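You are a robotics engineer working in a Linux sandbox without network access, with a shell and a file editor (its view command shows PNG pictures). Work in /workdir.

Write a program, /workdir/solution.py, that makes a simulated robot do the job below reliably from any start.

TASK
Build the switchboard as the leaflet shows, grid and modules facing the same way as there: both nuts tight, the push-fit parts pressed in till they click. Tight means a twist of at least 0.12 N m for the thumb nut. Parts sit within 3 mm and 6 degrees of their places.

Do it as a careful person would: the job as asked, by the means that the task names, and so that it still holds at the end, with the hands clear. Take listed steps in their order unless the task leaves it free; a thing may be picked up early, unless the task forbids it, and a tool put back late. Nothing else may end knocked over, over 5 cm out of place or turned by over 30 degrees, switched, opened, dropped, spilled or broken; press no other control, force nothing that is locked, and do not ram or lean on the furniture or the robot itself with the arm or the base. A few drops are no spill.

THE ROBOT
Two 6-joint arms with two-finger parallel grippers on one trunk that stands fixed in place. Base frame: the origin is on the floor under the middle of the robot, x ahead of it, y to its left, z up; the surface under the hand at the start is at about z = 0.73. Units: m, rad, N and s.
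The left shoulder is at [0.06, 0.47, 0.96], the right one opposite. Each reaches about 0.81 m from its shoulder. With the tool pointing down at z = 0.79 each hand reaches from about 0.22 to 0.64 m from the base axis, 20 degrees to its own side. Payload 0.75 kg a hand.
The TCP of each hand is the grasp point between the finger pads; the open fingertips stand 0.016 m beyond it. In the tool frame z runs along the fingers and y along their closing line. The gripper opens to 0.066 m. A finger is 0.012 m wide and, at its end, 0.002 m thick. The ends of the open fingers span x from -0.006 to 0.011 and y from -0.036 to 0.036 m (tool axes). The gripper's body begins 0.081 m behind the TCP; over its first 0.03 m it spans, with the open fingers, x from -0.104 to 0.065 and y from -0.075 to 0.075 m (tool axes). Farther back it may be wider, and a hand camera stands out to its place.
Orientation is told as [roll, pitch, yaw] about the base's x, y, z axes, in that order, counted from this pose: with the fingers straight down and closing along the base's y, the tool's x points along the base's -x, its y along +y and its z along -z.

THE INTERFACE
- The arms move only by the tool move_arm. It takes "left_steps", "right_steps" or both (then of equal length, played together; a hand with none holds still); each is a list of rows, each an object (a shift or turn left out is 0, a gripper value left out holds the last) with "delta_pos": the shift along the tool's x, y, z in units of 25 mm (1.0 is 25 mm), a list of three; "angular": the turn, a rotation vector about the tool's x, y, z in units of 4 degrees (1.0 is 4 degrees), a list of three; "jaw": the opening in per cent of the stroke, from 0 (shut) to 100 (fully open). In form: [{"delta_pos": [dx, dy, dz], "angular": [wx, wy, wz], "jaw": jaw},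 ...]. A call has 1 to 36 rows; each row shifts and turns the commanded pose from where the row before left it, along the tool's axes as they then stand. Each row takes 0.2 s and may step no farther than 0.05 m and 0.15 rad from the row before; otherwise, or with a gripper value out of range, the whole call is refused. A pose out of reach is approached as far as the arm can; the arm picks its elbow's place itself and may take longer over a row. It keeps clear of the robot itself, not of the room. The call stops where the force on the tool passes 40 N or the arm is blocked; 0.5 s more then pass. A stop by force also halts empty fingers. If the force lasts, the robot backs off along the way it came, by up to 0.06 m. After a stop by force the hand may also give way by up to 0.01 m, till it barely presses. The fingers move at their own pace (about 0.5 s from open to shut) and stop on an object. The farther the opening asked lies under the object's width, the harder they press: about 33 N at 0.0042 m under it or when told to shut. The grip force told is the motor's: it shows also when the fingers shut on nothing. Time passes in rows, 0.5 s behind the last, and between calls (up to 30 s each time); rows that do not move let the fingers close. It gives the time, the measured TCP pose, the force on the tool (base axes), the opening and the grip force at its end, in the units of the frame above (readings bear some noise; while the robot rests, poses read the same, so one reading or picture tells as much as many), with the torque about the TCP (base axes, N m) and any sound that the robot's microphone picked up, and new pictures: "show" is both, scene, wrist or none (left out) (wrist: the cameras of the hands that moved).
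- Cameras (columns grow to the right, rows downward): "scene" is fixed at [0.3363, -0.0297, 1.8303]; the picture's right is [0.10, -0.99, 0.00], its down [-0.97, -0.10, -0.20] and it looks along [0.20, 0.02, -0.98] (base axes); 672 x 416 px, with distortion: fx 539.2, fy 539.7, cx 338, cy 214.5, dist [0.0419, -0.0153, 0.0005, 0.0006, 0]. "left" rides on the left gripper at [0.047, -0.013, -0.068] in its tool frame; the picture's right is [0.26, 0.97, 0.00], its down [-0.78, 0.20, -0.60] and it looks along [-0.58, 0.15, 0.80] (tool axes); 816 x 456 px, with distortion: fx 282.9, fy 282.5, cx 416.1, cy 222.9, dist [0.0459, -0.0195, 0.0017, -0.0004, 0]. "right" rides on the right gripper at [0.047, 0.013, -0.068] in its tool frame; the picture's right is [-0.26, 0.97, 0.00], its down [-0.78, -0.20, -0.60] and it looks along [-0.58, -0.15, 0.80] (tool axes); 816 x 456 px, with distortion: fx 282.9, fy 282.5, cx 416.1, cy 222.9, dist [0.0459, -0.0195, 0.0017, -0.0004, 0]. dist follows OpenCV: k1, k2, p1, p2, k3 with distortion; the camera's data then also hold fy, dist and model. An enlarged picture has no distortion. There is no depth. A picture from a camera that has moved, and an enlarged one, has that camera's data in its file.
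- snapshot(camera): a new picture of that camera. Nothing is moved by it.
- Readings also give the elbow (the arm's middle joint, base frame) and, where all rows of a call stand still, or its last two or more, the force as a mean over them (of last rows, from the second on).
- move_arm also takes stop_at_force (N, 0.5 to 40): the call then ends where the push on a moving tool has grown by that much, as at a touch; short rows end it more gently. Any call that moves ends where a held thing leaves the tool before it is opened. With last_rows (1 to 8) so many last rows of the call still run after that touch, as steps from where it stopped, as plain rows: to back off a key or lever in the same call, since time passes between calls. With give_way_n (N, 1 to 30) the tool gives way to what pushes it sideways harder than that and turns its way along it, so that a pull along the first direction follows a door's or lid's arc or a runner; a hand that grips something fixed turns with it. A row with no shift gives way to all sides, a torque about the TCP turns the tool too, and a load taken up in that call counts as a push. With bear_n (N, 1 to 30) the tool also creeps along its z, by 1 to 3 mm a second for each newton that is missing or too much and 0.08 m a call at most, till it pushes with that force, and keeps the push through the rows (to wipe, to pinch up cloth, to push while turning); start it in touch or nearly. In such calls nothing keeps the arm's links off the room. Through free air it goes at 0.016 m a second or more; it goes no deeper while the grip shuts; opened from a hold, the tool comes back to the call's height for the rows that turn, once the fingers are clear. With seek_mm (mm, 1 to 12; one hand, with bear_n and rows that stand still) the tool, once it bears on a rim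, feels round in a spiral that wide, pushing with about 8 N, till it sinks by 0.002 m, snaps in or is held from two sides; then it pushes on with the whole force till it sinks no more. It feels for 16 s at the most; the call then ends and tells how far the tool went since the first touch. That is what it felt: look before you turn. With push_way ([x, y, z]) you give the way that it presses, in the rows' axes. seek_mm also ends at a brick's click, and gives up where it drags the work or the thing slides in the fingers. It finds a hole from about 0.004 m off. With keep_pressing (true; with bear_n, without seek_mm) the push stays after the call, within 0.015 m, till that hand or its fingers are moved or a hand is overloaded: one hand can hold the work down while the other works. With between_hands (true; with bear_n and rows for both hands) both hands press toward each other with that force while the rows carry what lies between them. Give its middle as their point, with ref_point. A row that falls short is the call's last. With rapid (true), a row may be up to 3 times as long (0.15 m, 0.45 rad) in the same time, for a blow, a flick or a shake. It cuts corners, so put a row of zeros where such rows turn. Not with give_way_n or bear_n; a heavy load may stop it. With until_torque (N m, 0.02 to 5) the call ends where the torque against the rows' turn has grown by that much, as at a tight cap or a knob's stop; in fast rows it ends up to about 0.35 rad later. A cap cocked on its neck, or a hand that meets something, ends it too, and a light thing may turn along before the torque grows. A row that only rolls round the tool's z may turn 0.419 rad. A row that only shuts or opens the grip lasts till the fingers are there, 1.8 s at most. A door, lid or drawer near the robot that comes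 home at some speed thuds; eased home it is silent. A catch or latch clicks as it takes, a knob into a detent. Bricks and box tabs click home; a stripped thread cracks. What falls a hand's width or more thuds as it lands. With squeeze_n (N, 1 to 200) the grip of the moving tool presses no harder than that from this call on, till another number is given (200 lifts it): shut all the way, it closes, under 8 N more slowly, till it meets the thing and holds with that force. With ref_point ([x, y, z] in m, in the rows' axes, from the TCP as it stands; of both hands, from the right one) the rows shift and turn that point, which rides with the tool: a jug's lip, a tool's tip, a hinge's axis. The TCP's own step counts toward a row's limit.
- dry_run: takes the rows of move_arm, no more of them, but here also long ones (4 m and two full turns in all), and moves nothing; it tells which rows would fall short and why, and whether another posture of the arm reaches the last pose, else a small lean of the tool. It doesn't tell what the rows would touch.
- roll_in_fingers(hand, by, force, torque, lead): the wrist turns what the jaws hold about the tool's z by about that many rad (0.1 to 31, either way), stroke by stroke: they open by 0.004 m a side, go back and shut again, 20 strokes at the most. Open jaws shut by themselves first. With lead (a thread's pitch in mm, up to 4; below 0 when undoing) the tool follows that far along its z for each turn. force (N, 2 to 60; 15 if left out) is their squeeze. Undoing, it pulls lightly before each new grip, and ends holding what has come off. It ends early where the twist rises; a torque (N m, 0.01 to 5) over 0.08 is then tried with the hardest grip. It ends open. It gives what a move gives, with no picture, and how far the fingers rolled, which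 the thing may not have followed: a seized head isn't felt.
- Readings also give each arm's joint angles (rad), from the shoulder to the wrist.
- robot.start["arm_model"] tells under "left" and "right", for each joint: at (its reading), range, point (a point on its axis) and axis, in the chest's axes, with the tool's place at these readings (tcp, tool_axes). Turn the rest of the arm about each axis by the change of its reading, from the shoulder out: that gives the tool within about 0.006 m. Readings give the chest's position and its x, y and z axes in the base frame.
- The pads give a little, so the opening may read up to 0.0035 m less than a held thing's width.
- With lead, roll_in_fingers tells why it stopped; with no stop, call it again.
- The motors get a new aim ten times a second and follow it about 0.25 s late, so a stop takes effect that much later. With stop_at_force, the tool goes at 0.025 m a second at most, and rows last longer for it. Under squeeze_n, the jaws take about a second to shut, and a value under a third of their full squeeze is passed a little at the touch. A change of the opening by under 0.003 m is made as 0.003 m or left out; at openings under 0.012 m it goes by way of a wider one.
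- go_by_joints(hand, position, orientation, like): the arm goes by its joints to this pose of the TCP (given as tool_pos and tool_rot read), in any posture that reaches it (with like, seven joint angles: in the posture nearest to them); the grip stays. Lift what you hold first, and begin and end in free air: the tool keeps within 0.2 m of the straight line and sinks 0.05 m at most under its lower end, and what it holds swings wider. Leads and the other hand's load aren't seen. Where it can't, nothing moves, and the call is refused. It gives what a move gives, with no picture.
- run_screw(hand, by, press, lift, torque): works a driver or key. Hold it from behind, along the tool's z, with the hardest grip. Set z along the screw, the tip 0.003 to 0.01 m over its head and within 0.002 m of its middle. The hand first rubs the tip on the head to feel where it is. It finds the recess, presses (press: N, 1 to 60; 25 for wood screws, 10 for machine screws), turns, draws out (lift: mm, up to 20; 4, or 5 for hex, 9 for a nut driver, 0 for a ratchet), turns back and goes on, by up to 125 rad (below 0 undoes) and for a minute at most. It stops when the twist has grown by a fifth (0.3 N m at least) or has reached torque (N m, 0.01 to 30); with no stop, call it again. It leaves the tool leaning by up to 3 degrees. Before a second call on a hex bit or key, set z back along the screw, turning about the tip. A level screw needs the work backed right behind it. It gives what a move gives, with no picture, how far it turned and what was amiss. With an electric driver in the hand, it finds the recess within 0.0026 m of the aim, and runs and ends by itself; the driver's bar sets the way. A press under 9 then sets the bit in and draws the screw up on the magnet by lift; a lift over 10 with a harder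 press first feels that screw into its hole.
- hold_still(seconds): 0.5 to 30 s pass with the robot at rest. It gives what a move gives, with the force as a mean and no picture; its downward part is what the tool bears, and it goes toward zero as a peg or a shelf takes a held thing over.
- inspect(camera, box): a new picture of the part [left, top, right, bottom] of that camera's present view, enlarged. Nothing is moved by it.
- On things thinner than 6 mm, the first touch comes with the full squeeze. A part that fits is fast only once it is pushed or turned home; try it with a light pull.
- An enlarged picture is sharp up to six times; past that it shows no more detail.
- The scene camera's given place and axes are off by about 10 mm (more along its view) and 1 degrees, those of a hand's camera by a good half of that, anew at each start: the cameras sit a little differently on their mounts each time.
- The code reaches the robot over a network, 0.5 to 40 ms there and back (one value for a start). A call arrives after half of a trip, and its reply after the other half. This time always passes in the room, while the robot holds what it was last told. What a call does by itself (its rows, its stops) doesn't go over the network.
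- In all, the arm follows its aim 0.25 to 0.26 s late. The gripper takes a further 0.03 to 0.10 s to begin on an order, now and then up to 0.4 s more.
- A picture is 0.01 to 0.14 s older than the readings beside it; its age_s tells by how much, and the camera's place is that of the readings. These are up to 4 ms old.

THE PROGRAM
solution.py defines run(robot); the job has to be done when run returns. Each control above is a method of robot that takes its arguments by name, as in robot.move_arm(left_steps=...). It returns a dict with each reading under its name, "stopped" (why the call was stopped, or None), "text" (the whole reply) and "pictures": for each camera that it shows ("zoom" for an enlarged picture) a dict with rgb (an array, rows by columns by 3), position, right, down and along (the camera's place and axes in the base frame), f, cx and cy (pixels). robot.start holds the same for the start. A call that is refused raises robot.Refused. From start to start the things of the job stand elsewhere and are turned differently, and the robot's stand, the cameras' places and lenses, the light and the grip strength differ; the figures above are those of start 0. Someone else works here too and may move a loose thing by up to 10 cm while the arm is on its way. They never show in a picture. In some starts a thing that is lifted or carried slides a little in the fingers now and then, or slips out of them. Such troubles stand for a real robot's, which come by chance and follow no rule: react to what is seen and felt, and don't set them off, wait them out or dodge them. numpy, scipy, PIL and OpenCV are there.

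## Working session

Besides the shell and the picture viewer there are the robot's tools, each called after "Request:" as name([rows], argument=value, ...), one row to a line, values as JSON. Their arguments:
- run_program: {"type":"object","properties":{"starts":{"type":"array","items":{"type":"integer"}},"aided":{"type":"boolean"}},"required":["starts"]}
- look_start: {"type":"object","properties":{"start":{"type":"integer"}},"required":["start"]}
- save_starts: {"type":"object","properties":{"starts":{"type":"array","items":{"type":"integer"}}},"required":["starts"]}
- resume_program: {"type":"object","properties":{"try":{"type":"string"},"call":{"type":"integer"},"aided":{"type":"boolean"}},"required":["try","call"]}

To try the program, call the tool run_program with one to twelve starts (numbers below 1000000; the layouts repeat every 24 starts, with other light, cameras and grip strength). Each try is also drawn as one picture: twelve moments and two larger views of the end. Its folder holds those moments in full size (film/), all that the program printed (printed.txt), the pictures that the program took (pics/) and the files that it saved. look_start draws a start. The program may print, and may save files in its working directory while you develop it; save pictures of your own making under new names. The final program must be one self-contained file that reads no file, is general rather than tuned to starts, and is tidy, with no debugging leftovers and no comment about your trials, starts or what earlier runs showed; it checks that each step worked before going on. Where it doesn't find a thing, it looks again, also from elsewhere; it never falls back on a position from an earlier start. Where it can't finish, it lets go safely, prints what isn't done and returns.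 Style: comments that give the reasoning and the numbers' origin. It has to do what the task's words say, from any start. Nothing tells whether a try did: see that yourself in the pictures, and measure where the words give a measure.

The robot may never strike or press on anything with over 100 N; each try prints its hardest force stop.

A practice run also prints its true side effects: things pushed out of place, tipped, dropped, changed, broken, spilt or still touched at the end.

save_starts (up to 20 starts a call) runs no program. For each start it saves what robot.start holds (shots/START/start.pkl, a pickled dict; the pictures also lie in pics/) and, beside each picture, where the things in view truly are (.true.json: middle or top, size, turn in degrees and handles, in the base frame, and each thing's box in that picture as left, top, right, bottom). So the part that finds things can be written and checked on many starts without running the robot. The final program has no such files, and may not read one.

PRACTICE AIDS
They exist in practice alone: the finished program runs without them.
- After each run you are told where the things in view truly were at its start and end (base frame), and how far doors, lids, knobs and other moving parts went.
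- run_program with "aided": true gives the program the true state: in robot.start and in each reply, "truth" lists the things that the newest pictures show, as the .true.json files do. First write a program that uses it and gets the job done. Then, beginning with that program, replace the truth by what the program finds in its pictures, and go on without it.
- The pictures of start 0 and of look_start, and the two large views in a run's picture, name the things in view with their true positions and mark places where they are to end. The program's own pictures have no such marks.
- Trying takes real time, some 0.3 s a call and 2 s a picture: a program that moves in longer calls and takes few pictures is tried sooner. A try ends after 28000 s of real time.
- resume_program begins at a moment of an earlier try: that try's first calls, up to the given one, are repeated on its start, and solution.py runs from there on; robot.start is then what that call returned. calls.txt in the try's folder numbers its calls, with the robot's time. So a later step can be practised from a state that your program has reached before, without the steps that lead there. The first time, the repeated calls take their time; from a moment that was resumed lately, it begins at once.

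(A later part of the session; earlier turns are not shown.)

```bash
cd /workdir && cat src/60_bench.py src/64_plan.py
```

```text
# --------------------------------------------------------------------------------------
# The bench: both arms, and where the parts are.
# --------------------------------------------------------------------------------------

KIT = [*LARGE, *[kind for kind, _, _ in WINDOWS], *BARS, "knob", "nut", "nut"]
# All that a hand can hide from the scene camera, with that camera's error added.
HAND_BLOCK = Shape([Solid([(x * a, y * b, z) for x, y, z in ((25, 55, 30), (110, 95, -70), (110, 60, -230))
                           for a in (-1, 1) for b in (-1, 1)], BLACK)], 4)
# Places (x, y on the arm's own side, degrees toward the middle) from which a hand camera overlooks the table.
LOOKOUTS = [(0.45, 0.15, 17), (0.52, 0.33, 85), (0.3, 0.33, 70), (0.28, 0.42, 0)]


class Part(Frame):
    def __init__(self, chart, kind):
        super().__init__(chart, None, pose(R=FACING), np.zeros(6), SHAPES[kind])
        self.kind = kind
        self.lost = True  # its pose is unknown
        self.fallen = False  # it may lie anyhow, and on other parts
        self.sought = False  # the hand cameras have looked for it in vain
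        self.earlier = self.whence = None  # the last scene picture from before it was lost, and its place then
        self.laid = 0 * UP  # where its top pointed as it was set down; a knob on its side hardly shows that
        self.guesses = []  # rival poses that a second view has yet to decide between
        self.score = 0.0  # how well it agreed with the last picture that had it in view
        self.missed = False  # the last picture that should have shown it did not
        self.seat = np.eye(4) if kind == "case" else None  # the seat in the case that it has been put in
        self.tries = 0  # how often it has been pressed or turned there
        self.home = False  # it has gone all the way into that seat
        self.shifts = 0  # how often it has been set down on the table

    def mislay(self):
        """Notes that the part has fallen, somewhere near its last pose."""
        self.put(None, raised(self.T, min(0.0, TABLE + 0.03 - self.p[2])), np.zeros(6))
        self.lost, self.fallen, self.laid = True, True, 0 * UP
        self.seat, self.tries, self.home = None, 0, False


class Bench:
    def __init__(self, robot):
        self.robot, self.chart = Listener(robot), Chart()
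        self.arms = [Arm(self.robot, self.chart, side) for side in ("left", "right")]
        self.scene = Frame(self.chart, None, Picture(robot.start["pictures"]["scene"]).T, spread_of((10, 10, 20), 1))
        self.parts = [Part(self.chart, kind) for kind in KIT]
        self.case, self.grid = self.parts[:2]
        self.parked = set()
        self.view = self.overview = None  # the last hand picture and the last whole scene picture
        self.hands = []  # the bodies that the parked hands are in the latter

    def known(self):
        return [part for part in self.parts if not part.lost]

    def loose(self):
        return [part for part in self.known() if part.parent is None and part.kind not in LARGE]

    def bodies(self, *but):
        return [part.body for part in self.known() if part not in but]

    def held(self, arm):
        return next((part for part in self.known() if part.parent is arm.tool), None)

    def cross(self, arm, T, gap=None):
        """Goes up, across with 18 mm to spare over the tallest part, and down to T."""
        load, arm.trim = self.held(arm), np.zeros(6)
        points = hand_points(arm.gap)
        if load:
            points = np.vstack([points, apply(load.local, load.shape.hull)])
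        level = max([TABLE + 0.05] + [apply(U, shape.hull)[:, 2].max() for shape, U in self.bodies(load)]) + 18 * MM
        start, end = (raised(U, max(0.0, level - apply(U, points)[:, 2].min())) for U in (arm.goal, T))
        poses = arm.line(start) + arm.arc(start, end, (28 if load else 40) * MM)
        if end[2, 3] > T[2, 3]:
            poses += [end] + arm.line(T, start=end)
        if not arm.follow(poses, gap):
            raise Setback(f"the {load.kind} slipped out of the fingers" if load and arm.gap < 5 * MM
                          else f"the {arm.side} arm was stopped on its way")

    def park(self, arm):
        """Takes the arm out of the other one's way and of the scene camera's view."""
        if arm not in self.parked:
            self.cross(arm, tool_at((0.33, -0.49 * arm.sign, TABLE + 0.14), 0))
            self.parked.add(arm)

    def stand_back(self):
        for arm in self.arms:
            self.park(arm)

    def travel(self, arm, T, gap=None):
        for other in self.arms:
            if other is not arm:
                self.park(other)
        self.parked.discard(arm)
        self.cross(arm, T, gap)

    def study(self, picture, camera, hiding):
        for part in self.known():
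            part.doubt(spread_of((0.1, 0.1, 0.01), (0.01, 0.01, 0.05)))
        scores = self.chart.learn(picture, camera, self.known(), hiding)
        seen = set()
        for part, score in scores.items():
            part.score = score
            # A part in its seat vouches for those that it is fitted to, which it may hide.
            while score > AGREES and isinstance(part, Part):
                seen.add(part)
                part = part.parent
        for part in seen | {part for part in scores if picture.scale(part.p) < 0.9 * MM}:
            part.missed = part not in seen
        return seen

    def look(self, arm):
        """Takes a hand picture and gives the parts that are where the chart has them."""
        self.view = arm.picture()
        return self.study(self.view, arm.camera, [arm.tool.body])

    def zoom(self, wide, point, radius):
        """An enlarged scene picture round a point, with about 0.5 mm to a pixel."""
        wide.T = self.scene.T
        half = np.minimum(wide.size / wide.size[1] * max(0.1, radius + 0.02) / wide.scale(point), wide.size / 2 - 1)
        middle = np.clip(wide.project(point), half, wide.size - 1 - half)
        reply = self.robot.inspect(camera="scene", box=[round(v) for v in np.r_[middle - half, middle + half]])
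        picture = Picture(reply["pictures"]["zoom"])
        picture.T = self.scene.T
        return picture

    def adopt(self, part, T, camera):
        """Notes where a camera has found a part; one that shows no facing keeps the one nearest to its last."""
        if part.kind in TWO_WAY:
            T = min(T, T @ pose(R=rz(np.pi)), key=lambda U: norm(turn_of(inv(part.T) @ U)))
        elif part.kind == "knob" and T[:2, 2] @ part.laid[:2] < -0.5:
            T = twist_pose(np.r_[0 * UP, np.pi * UP], apply(T, part.shape.middle)) @ T
        part.lost = part.missed = False
        part.fallen = not stands(T)
        part.put(None, T, spread_of(10, 6) if part.fallen else on_table(50, 10))
        if part.fallen and apply(T, part.shape.hull)[:, 2].min() < TABLE + 2 * MM:
            part.put(None, T, spread_of((10, 10, 0.7), 4))
        self.chart.tie(part, camera)

    def search(self, wide, camera, hiding):
        """Looks for the lost parts in a picture, the large ones first."""
        self.search_standing(wide, camera, hiding)
        for part in self.parts:
            if part.lost:
                self.search_fallen(part, wide, camera, hiding)

    def search_standing(self, wide, camera, hiding):
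        def lost(kind):
            return next((part for part in self.parts if part.lost and not part.fallen and part.kind == kind), None)
        # A side of a fallen part can pass for a smaller one that stands.
        wary = 0.15 * any(part.lost and part.fallen for part in self.parts)
        for wanted in filter(lost, dict.fromkeys(KIT)):
            shape = SHAPES[wanted]
            for place in likely_places(wide, shape, self.bodies() + hiding, 20):
                if not lost(wanted):
                    break
                picture = self.zoom(wide, place, 1.3 * shape.radius) if camera is self.scene else wide
                score, T = outline_near(picture, wanted, place, self.bodies() + hiding)
                if score < 0.3 or picture.scale(place) > 1.2 * MM:
                    continue
                score, share, kind, T = identify(picture, wanted, T, self.bodies() + hiding)
                free = room(apply(T, shape.points), self.bodies()) > -2 * MM
                if lost(kind) and free and convincing(score - wary, share - wary):
                    self.adopt(lost(kind), T, camera)

    def search_fallen(self, part, wide, camera, hiding):
        shape, bodies, last = part.shape, self.bodies(), apply(part.T, part.shape.middle)
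        overview, places, guesses = self.overview, [], []
        change = changes(overview, part.earlier or overview)
        seats = [self.case.T @ seat for kind, seat in STEPS
                 if kind == part.kind and all(other.seat is not seat for other in self.parts)]

        def plausible(guess):
            """Among so many poses, false ones fit on other things; but there the scene is as it was before."""
            points = apply(guess.T, shape.middle + 0.7 * (shape.points - shape.middle))
            pixels = overview.project(points)
            met = cast(overview.eye, unit(points - overview.eye), [(shape, guess.T), *self.hands])[3]
            shown = overview.inside(pixels) & (met == 0)
            if not part.earlier or 2 * shown.sum() <= (met >= 0).sum() or norm(points.mean(0) - part.whence) < shape.radius:
                return convincing(guess.score, guess.share)
            columns, rows = pixels[shown].round().astype(int).T
            return guess.score > 0.4 and guess.merit > 0.9 and change[rows, columns].mean() > 0.45

        for place in itertools.chain(changed_places(overview, change, shape, bodies, last, 4), [last],
                                     *[likely_places(wide, shape, bodies + hiding, 2, side) for side in (UP, -UP)]):
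            new = all(norm(np.cross(place - other, unit(place - wide.eye))) > 0.01 for other in places)
            if new and wide.inside(wide.project(place)):
                places.append(place)
                picture = self.zoom(wide, place, 1.3 * shape.radius) if camera is self.scene else wide
                if picture.scale(place) < 1.2 * MM:
                    guesses += filter(plausible, tumbled_near(picture, part.kind, place, bodies, hiding, seats))
                if any(guess.merit > 2.2 for guess in guesses):
                    break
        guesses = [guess._replace(merit=guess.merit + 0.3 * guess.T[:3, 2] @ part.laid) for guess in guesses]
        part.guesses = sorted(guesses, key=lambda guess: -guess.merit)[:12]
        if guesses:
            self.adopt(part, part.guesses[0].T, camera)

    def confirm(self, wide, hiding):
        """Checks each known part that the scene camera has in view."""
        seen = set()
        for part in self.known():
            if part not in seen and part.parent is None and wide.inside(wide.project(part.p)):
                seen |= self.study(self.zoom(wide, part.p, part.shape.radius), self.scene, hiding)
        for part in seen:
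            part.missed = False

    def follow_case(self, wide):
        """With other parts in it the case no longer looks like itself; the uppermost is sought round its last place."""
        top, was = [part for part in self.parts[:3] if part.seat is not None][-1], self.case.T
        edges = Edges(self.zoom(wide, top.p, 0.2), *top.body, self.bodies(top) + self.hands)
        for T in [was, *[flat(D @ was) for _, D in slide(edges, 0.11, np.arange(-30, 31, 3) * DEG, 3)], was]:
            if self.case.missed:
                self.case.put(None, T, on_table(10, 4))
                self.confirm(wide, self.hands)

    def survey(self):
        """Brings the chart up to date: anything loose may have been moved meanwhile."""
        self.stand_back()
        hands = self.hands = [(HAND_BLOCK, arm.tool.T) for arm in self.arms]
        wide = self.overview = Picture(self.robot.snapshot(camera="scene")["pictures"]["scene"])
        wide.T = self.scene.T
        self.confirm(wide, hands)
        laden = any(part.parent is self.case for part in self.parts)
        if laden and self.case.missed:
            self.follow_case(wide)
        for part in self.parts[laden:]:
            part.lost |= part.missed and part.parent is None
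        if len(self.known()) < len(KIT):
            self.search(wide, self.scene, hands)
            self.confirm(wide, hands)
        for part in self.known():
            if not part.guesses:
                part.earlier, part.whence = wide, apply(part.T, part.shape.middle)

    def lookout(self, arm, x, y, degrees):
        self.travel(arm, tool_at((x, -arm.sign * y, TABLE + 0.13), arm.sign * degrees * DEG), STROKE)
        return self.look(arm)

    def scout(self):
        """Looks with the hand cameras for what the scene camera did not find."""
        for place, arm in itertools.product(LOOKOUTS, self.arms):
            if len(self.known()) < len(KIT):
                self.lookout(arm, *place)
                self.search(self.view, arm.camera, [arm.tool.body])

    def find_mount(self, arm, picture):
        """Finds where the hand camera sits by the fingers in its picture; it may be 12 mm off its given place."""
        fingers, given = arm.tool.shape, picture.T @ inv(arm.mount)
        shifted = [settle(picture, fingers, given @ pose(shift), [spread_of(3, 0.01)])[1]
                   for shift in itertools.product(np.arange(-12, 13, 6) * MM, repeat=3)]
        T = max(shifted, key=lambda T: settle(picture, fingers, T, [spread_of(1, 0.3)])[0])
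        arm.camera.put(arm.tool, arm.tool.T @ inv(T) @ picture.T, spread_of(4.5, 0.35))
        self.chart.learn(picture, arm.camera, [arm.tool])

    def calibrate(self, arm):
        """Measures the hand camera's place at three openings of the fingers, then the arm's errors by the parts."""
        for gap in STROKE, 0.7 * STROKE, 0.45 * STROKE:
            arm.grip(gap)
            picture = arm.picture()
            # Seen from the right place the fingers score over 0.93, from a wrong one up to 0.87.
            if gap == STROKE or self.chart.learn(picture, arm.camera, [arm.tool])[arm.tool] < 0.9:
                self.find_mount(arm, picture)
        for place in LOOKOUTS[:2]:
            self.lookout(arm, *place)


# --------------------------------------------------------------------------------------
# Planning. With its tool upright an arm reaches 0.6 m from the shoulder. Case, grid and
# cover stand farther off, so they are pulled nearer, and what is in their way is moved first.
# --------------------------------------------------------------------------------------

Hold = collections.namedtuple("Hold", "cost arm grasp")
WORKPLACE = pose((0.345, 0, TABLE), FACING)  # as near as the robot's stand lets the fingers come
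REACHED = 0.58  # x at which the middle of grid or cover can be gripped
# Where the fingertips are set to pull a large part, and where they are aimed in the pull (mm, its frame). The
# heavy case is pinched by its near wall; for grid and cover both fingers hook behind the near strip. The pull
# lifts the soft arm by up to 4 mm, which is all of the grid's thickness, so there they are aimed lower.
HOOKS = {"case": ((0, -70, 22), (0, -71, 22)), "grid": ((0, -42, 1), (0, -50, -2.5)), "cover": ((0, -36, 11), (0, -50, 10))}
HAND_CORNERS = np.insert(hand_points(STROKE), 3, 1, axis=1)[ConvexHull(hand_points(STROKE)).vertices]
SPOTS = lattice((0.29, -0.5, TABLE), (0.57, 0.48, TABLE), 0.02)


def strain(arm, T):
    """A cost for holding the tool at T (a pose or an array of them) and over it; infinite where the arm cannot."""
    q, margin = arm.angles_for(T), arm.margin(T)
    x, _, z, _ = np.moveaxis(T @ HAND_CORNERS.T, -2, 0)
    wrist = T[..., :3, 3] - HAND * T[..., :3, 2]
    # The robot's stand reaches to x = 0.165 and 0.105 m above the table; the nearer wall is at y = 0.61.
    clear = ((x > 0.185) | (z > TABLE + 0.125)).all(-1) & (wrist[..., 0] > 0.215) & (np.abs(wrist[..., 1]) < 0.52)
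    can = clear & (margin > 0) & (arm.margin(raised(T, 0.06)) > -0.15)
    return np.where(can, 6 * np.maximum(0, 0.3 - margin) + 0.3 * q[..., 3] ** 2 + 0.05 * q[..., 5] ** 2, np.inf)


def crowding(T, gap, bodies, least=1 * MM):
    """A cost for how near the open hand comes to bodies, table and walls; infinite where it touches."""
    points = apply(T, hand_points(gap))
    spare = room(points, bodies)
    if spare < least or points[:, 2].min() < TABLE or np.abs(points[:, 1]).max() > 0.59:
        return np.inf
    return max(0.0, 1 - spare / (4 * MM))


def turns_of(kind, T):
    """The poses in which a part lies as at T."""
    return np.array([T @ pose(R=rz(a * DEG)) for a in range(0, 360, 30 if kind in ROUND else 360)])


class Access:
    """How well a part can be taken in some holds, at each of many poses."""

    def __init__(self, holds, poses, bodies):
        self.holds, self.poses, self.bodies = holds, poses, bodies
        costs = [cost + strain(arm, poses @ grasp.T) for cost, arm, grasp in holds]
        self.costs = np.reshape(costs, (len(holds), len(poses)))
        self.least = self.costs.min(0, initial=np.inf)

    def hold(self, index, least=1 * MM):
        """The first of the four easiest holds at this pose that leaves room for the hand, or None."""
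        for k in np.argsort(self.costs[:, index])[:4]:
            grasp = self.holds[k].grasp
            if self.costs[k, index] + crowding(self.poses[index] @ grasp.T, grasp.opening, self.bodies, least) < np.inf:
                return self.holds[k]
        return None


class Planner(Bench):
    def __init__(self, robot):
        super().__init__(robot)
        self.to_do, self.setbacks, self.dice = list(STEPS), 0, np.random.default_rng(0)

    def whim(self, part, *size):
        """A random cost that grows with the setbacks and the needless moves, so that a retry goes another way."""
        return 0.7 * max(0, self.setbacks - 1, part.shifts - 3) * self.dice.random(*size)

    def seat_of(self, part):
        """Where the part is or is to go, in the case's frame."""
        return part.seat if part.home else next(seat for kind, seat in self.to_do if kind == part.kind)

    def holds(self, part, candidates):
        """Those of the holds in which the part can be taken where it lies, the easiest first."""
        # Where the cover has fallen onto the modules, the fingertips may rest on them.
        touch = 2 * MM * (part.kind == "cover" and part.fallen)
        found, bodies = [], [(shape, raised(T, -touch)) for shape, T in self.bodies(part)]
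        for cost, arm, grasp in candidates:
            cost += strain(arm, part.T @ grasp.T) + self.whim(part)
            if cost < np.inf:
                found.append(Hold(cost + crowding(part.T @ grasp.T, grasp.opening, bodies), arm, grasp))
        return sorted((hold for hold in found if hold.cost < np.inf), key=lambda hold: hold.cost)

    def any_holds(self, part):
        """The holds for moving a part. If it is fallen or hard to get at: those from all sides, else shallow ones."""
        upright = part.kind in LARGE or not part.fallen
        holds = self.holds(part, [Hold(g.cost, arm, g) for arm in self.arms for g in grasps_of(part.kind, False) if upright])
        for depth in () if part.kind in LARGE else (13 * MM, 4.5 * MM):
            holds = holds or self.holds(part, [Hold(g.cost + 3 * (1 + down), arm, g) for g in tumbling_grasps(part.kind, depth)
                                               for down in [(part.T @ g.T)[2, 2]] if down < -0.5 for arm in self.arms])
        return holds

    def shoves(self, part):
        """The ways to push a part aside with shut fingers: cost, arm, and the tool's first and last pose."""
        middle, outline, others = apply(part.T, part.shape.middle), apply(part.T, part.shape.points), self.bodies(part)
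        for way in (rz(yaw_of(self.case.T) + angle * DEG)[:, 0] for angle in range(0, 360, 45)):
            if room(np.vstack([outline + way * k * MM + 3 * MM * UP for k in range(10, 71, 10)]), others) < -3 * MM:
                continue
            behind = middle + way * (((outline - middle) @ way).min() - 16 * MM)
            for arm, yaw, lean in itertools.product(self.arms, range(0, 360, 30), range(-40, 41, 10)):
                start, end = (tool_at(tip, yaw * DEG, lean * DEG) for tip in (behind, behind + 80 * MM * way))
                # Toward the shoulder is best, for there the tool can lean in more ways.
                cost = strain(arm, start) + strain(arm, end) + 3 * way @ unit(middle - arm.stand.p) + self.whim(part)
                if cost < np.inf:
                    yield cost + crowding(start, 0, self.bodies()) + crowding(end, 0, others), arm, start, end

    def fitting_holds(self, part):
        """The holds in which the part can be put into its seat."""
        seats = turns_of(part.kind, (WORKPLACE if self.is_far(self.case) else self.case.T) @ self.seat_of(part))
        found = [Hold(grasp.cost + 1.5 * strain(arm, seats @ grasp.T).min(), arm, grasp)
                 for arm in self.arms for grasp in grasps_of(part.kind, True)]
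        return sorted((hold for hold in found if hold.cost < np.inf), key=lambda hold: hold.cost)

    def is_far(self, part):
        limit = WORKPLACE[0, 3] + 0.04 if part is self.case else REACHED + 0.025
        return not part.lost and part.parent is None and part.p[0] > limit

    def haul(self, part, arm=None):
        """How a large part is pulled in: the arm, the tool's poses, and the part's pose at the end."""
        start = part.T if part.T[0, 1] > 0 else part.T @ pose(R=rz(np.pi))
        end = WORKPLACE if part is self.case else pose((REACHED, part.p[1], TABLE), FACING)
        first, last = (apply(T, np.array(hook) * MM) for T, hook in zip((start, end), HOOKS[part.kind]))
        pinch = part is self.case
        # The case goes to the arm that faces its near wall least, for that one's pads lie flattest on it.
        arm = arm or min(self.arms, key=lambda a: (first - a.stand.p) @ start[:3, 1] if pinch else norm(first - a.stand.p))
        poses = []
        for share in np.linspace(0, 1, int(norm(last - first) / 0.01) + 2):
            tip = first + (share, share, share > 0) * (last - first)
            out = (tip - arm.stand.p) * (1, 1, 0)
            yaw = (1 - share) * yaw_of(start @ inv(end)) + arm.sign * np.pi / 2 * pinch
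            # The tool points outward as far as it takes to keep the wrist within 0.58 m; that lowers the tips' near corners.
            way = unit(out) if pinch else rz(yaw)[:, 0]
            slant = np.clip((norm(out) - 0.578) / (HAND + TIP[2]) / (way @ unit(out)), 0, 0.85)
            lean = np.r_[UP * 5 * MM * slant, np.arcsin(slant) * np.cross(way, UP)]
            poses.append(twist_pose(lean, tip) @ tool_at(tip, yaw))
        return arm, poses, end @ inv(start) @ part.T

    def lane(self, part):
        """Points that the part and the hand pass through while it is pulled in; it swings into line on the way."""
        _, poses, end = self.haul(part)
        block = lattice(part.shape.low + (0, 0, 5 * MM), part.shape.high * (1, 1, 0) + (0, 0, 5 * MM), 0.012)
        points = [apply(pose(p, R), block) for p in np.linspace(part.p, end[:3, 3], 12) for R in (part.T[:3, :3], end[:3, :3])]
        points = np.vstack(points + [apply(T, hand_points(36 * MM)) for T in poses])
        return points[points[:, 2] < TABLE + 0.05]

    def in_the_way(self, part):
        lane = self.lane(part)
        return [other for other in self.loose() if room(lane, [other.body]) < 12 * MM]

    def next_holds(self, part, up):
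        """The holds that take a part further when this side of it is up: into its seat, or onto a better side."""
        if up[2] > 0.5:
            return self.fitting_holds(part)
        return [Hold(0, arm, grasp) for grasp in tumbling_grasps(part.kind) for ups in [sides_up(part.kind, grasp)]
                if up in ups and max(other[2] for other in ups) > up[2] for arm in self.arms]

    def spot_for(self, part, holds):
        """One of the holds, and a free place to set the part down in it, from which it is easily taken further."""
        taken = [apply(T, shape.points) for shape, T in self.bodies(part)]
        taken += [self.lane(large) for large in self.parts[:3] if self.is_far(large)]
        spare = cKDTree(np.vstack(taken)[:, :2]).query(SPOTS[:, :2])[0] - norm(part.shape.high[:2])
        spots, spare = SPOTS[spare > 0.018], spare[spare > 0.018]
        places = np.array([pose(spot, rz(angle * DEG)) for spot in spots for angle in range(0, 360, 30)]).reshape(-1, 4, 4)
        # Short ways, the scene camera's view (the middle) and room for the fingers are preferred.
        liking = 2 * norm(spots - part.p) + 2 * np.abs(spots[:, 1]) + 100 * np.maximum(0, 0.035 + 0.03 * part.fallen - spare)
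        # Just beyond the case both arms can work, so that place is kept for handing parts over.
        liking += 4 * (norm(spots - WORKPLACE[:3, 3] - (0.125, 0.02, 0)) < 0.12)
        able = collections.defaultdict(list)
        for hold in holds:
            for up in sides_up(part.kind, hold.grasp):
                able[up].append(hold)
        for up in sorted(able, key=lambda up: -up[2]):
            poses = places @ part.shape.lying(up)
            now, later = (Access(holds, poses, self.bodies(part)) for holds in (able[up][:60], self.next_holds(part, up)))
            costs = now.least + np.minimum(later.least, 15) + np.repeat(liking, 12) + self.whim(part, len(poses))
            ranking = np.argsort(costs)[:200]
            # On its side the part may roll a little, so the hand should then have room to spare.
            roomy = (index for index in ranking if up[2] < 0.5 and later.hold(index, 18 * MM))
            # Only for want of a better place does it go to one where neighbours keep the hand from taking it further.
            for index in filter(now.hold, itertools.chain(roomy, filter(later.hold, ranking), ranking)):
                return now.hold(index), poses[index]
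        raise Setback(f"there is no free place for the {part.kind}")
```

```bash
cd /workdir && cat src/68_hands.py
```

```text
# --------------------------------------------------------------------------------------
# Handling: picking parts up, setting them down, and pulling the large ones nearer.
# --------------------------------------------------------------------------------------

class Hands(Planner):
    gripped = 0.0  # the opening at which the fingers closed on the part that they hold

    def expect(self, arm, part):
        self.verify(arm, part, self.look(arm))

    def verify(self, arm, part, seen):
        """If a part agrees poorly with the last picture, it or the case that it is in may have been nudged."""
        if part not in seen or part.score < 0.6:
            (part if part.parent is None else self.case).doubt(on_table(5, 3))
            # The dark sides of fallen parts show poorly in the hand's shadow.
            if part not in self.study(self.view, arm.camera, [arm.tool.body]) and not (part.fallen and part.score > 0.33):
                part.missed, part.lost = True, part.fallen
                raise Setback(f"the {part.kind} is not where it was")

    def regard(self, arm, part):
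        """A look that also measures how the part sits in the fingers; it may have slid between them, or out."""
        part.doubt(spread_of((0.7, 0.2, 0.7), (0.7, 1.5, 0.7)), arm.tool.T[:3, :3])
        if arm.gap > self.gripped - 3 * MM:
            seen = self.look(arm)
            if part in seen:
                return seen
            pads, others = arm.tool.T @ pose(TIP), self.bodies(part) + [arm.tool.body]
            starts = [pads @ pose((x * MM, 0, z * MM), ry(angle * DEG)) @ inv(pads) @ part.T
                      for x in (-4, 0, 4) for z in (-3, 1, 5) for angle in (-20, -10, 0, 10, 20)]
            score, T = max((settle(self.view, part.shape, T, [spread_of(1.5, 4), spread_of(0.7, 1.5)], others)
                            for T in starts), key=lambda fit: fit[0])
            if score > AGREES:
                part.put(arm.tool, T, spread_of(0.7, 1.5))
                seen = self.study(self.view, arm.camera, [arm.tool.body])
                if part in seen:
                    return seen
        raise Setback(f"the {part.kind} is not in the fingers as it should be")

    def examine(self, part):
        """Looks closely at a fallen part, or for it where it fell; the scene camera cannot tell its height."""
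        middle, views = apply(part.T, part.shape.middle), []
        back = pose((0.06, 0, -0.15) if part.lost or part.kind in LARGE else (0.02, 0, -0.09))
        for arm, yaw, lean in itertools.product(self.arms, range(0, 360, 30), range(-40, 41, 20)):
            T = tool_at(middle, yaw * DEG, lean * DEG) @ back
            # The more the two cameras' lines of sight cross, the better they give the height.
            crossing = norm(np.cross(unit(middle - self.scene.p), unit(middle - (T @ arm.mount)[:3, 3])))
            views.append((strain(arm, T) + abs(lean) / 20 - 5 * min(crossing, 0.5) + self.whim(part), arm, T))
        cost, arm, T = min(views, key=lambda view: view[0])
        if cost == np.inf:
            return
        self.travel(arm, T, STROKE)
        part.lost = True
        self.look(arm)
        others = self.bodies() + [arm.tool.body]
        relief = Relief(part.shape, middle, self.bodies())

        def refit(T):
            """At an edge of other parts it may lie on top or beside them, so the heights between are tried."""
            rests = [T, *[relief.lodged(T, self.scene.p, play) for play in (2 * MM, -2 * MM)]]
            low, _, high = sorted((U[:3, 3] for U in rests), key=lambda p: p[2])
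            return max((settle(self.view, part.shape, pose(p, T[:3, :3]), [on_table(3, 3), on_table(1, 1)], others)
                        for p in np.linspace(low, high, int(norm(high - low) / (2.5 * MM) + 1.5))), key=lambda fit: fit[0])

        fits = [refit(guess.T) for guess in part.guesses]
        both = [(first.merit + second.merit, second.T) for first, second
                in zip(part.guesses, judged(self.view, part.shape, fits, others)) if second.score > 0.3]
        if both:
            self.adopt(part, max(both, key=lambda guess: guess[0])[1], arm.camera)
            self.chart.tie(part, self.scene)
        else:
            self.search_fallen(part, self.view, arm.camera, [arm.tool.body])
        part.guesses = []
        self.study(self.view, arm.camera, [arm.tool.body])

    def pick(self, part, hold):
        _, arm, grasp = hold
        # Wide open, the fingers hide less of the part.
        self.travel(arm, short_of(part.T @ grasp.T, 45 * MM), max(grasp.opening, 40 * MM))
        self.expect(arm, part)
        arm.follow(arm.line(short_of(part.T @ grasp.T, 16 * MM), 12 * MM), grasp.opening)
        self.expect(arm, part)
        if not arm.reach(part.T @ grasp.T, 1.3 * MM):
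            raise Setback(f"the fingers did not get round the {part.kind}")
        arm.grip(0)
        # The pads give by up to 3.5 mm.
        if not -4.5 * MM < arm.gap - grasp.width < 2 * MM:
            arm.grip(grasp.opening)
            raise Setback(f"the fingers did not close on the {part.kind}")
        self.gripped = arm.gap
        # The closing fingers centre the part between them.
        aside = apply(inv(arm.tool.T) @ part.T @ grasp.T, TIP)[1]
        part.put(arm.tool, pose(-aside * arm.tool.T[:3, 1]) @ part.T, spread_of(1, 2))
        arm.follow(arm.line(raised(arm.goal, 20 * MM), 8 * MM))
        self.regard(arm, part)

    def let_go(self, arm, by=10 * MM):
        """Opens the fingers by so much and lifts them clear."""
        arm.grip(arm.gap + by, squeeze_n=200)
        arm.follow(arm.line(raised(arm.goal, 40 * MM), 12 * MM))

    def set_down(self, arm, part, T):
        self.travel(arm, raised(T, 15 * MM) @ inv(part.local))
        try:
            self.regard(arm, part)
        except Setback:
            part.fallen = True
        arm.reach(raised(T, 0.5 * MM) @ inv(part.local), 2 * MM)
        part.put(None, part.T if part.fallen else flat(part.T), on_table(1.5, 3))
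        part.shifts += 1
        # How a fallen part has come to lie, and which way it faces, is looked at afresh.
        part.lost, part.laid = part.fallen, T[:3, 2]
        self.let_go(arm)
        self.look(arm)

    def move_aside(self, parts):
        """Moves the easiest of these parts to a free place, or a neighbour that keeps the fingers from them."""
        neighbours = [other for other in self.loose() if min(norm(other.p - part.p) for part in parts) < 0.08]
        for group in parts, neighbours:
            options = [(holds, part) for part in group for holds in [self.any_holds(part)] if holds]
            if options:
                holds, part = min(options, key=lambda option: option[0][0].cost)
                hold, T = self.spot_for(part, holds)
                self.pick(part, hold)
                return self.set_down(hold.arm, part, T)
        # A fallen part may have been misjudged, so it is looked at anew; only if that does not help is it pushed.
        if self.setbacks > 1 and parts[0].kind not in LARGE:
            self.shove(parts[0])
        parts[0].lost = parts[0].fallen
        raise Setback(f"the {parts[0].kind} cannot be gripped where it lies")

    def shove(self, part):
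        """Pushes a part to where the fingers may get round it."""
        cost, arm, start, end = min(self.shoves(part), key=lambda shove: shove[0], default=[np.inf] * 4)
        if cost < np.inf:
            self.travel(arm, raised(start, 30 * MM), 0)
            self.look(arm)
            if arm.reach(start, 2 * MM):
                arm.follow(arm.line(end, 4 * MM))
                part.put(None, pose(0.9 * (end - start)[:3, 3]) @ part.T, np.zeros(6))
                part.mislay()

    def pull_in(self, part):
        arm, poses, _ = self.haul(part)
        self.travel(arm, raised(poses[0], 50 * MM), STROKE)
        self.expect(arm, part)
        arm, poses, end = self.haul(part, arm)
        pinch = part is self.case
        arm.follow(arm.line(raised(poses[0], 30 * MM), 6 * MM), 36 * MM)
        if not arm.reach(poses[0], 2 * MM):
            raise Setback(f"the fingers did not get behind the edge of the {part.kind}")
        if pinch:
            # The full squeeze of the slanted pads would tip the case up.
            arm.grip(0, squeeze_n=15)
        arm.follow(poses)
        # The tool trails its command under the pull; it must not catch up as it lifts off.
        trail = (arm.tool.p - poses[-1][:3, 3]) * (1, 1, 0)
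        arm.regain()
        part.put(None, pose(trail) @ end, on_table(10, 6))
        arm.follow(arm.line(pose(trail + (0 if pinch else 12 * MM, 0, 0)) @ poses[-1], 5 * MM))
        self.let_go(arm, 20 * MM * pinch)
        arm.follow(arm.line(raised(arm.goal, 50 * MM)), STROKE)
        self.expect(arm, part)
```

```bash
cd /workdir && cat src/*.py | cmp - solution.py && cp solution.py w/final065.py && md5sum solution.py
```

```text
ad3f8f131c592d782d5d637cf1c1b5e9  solution.py
```

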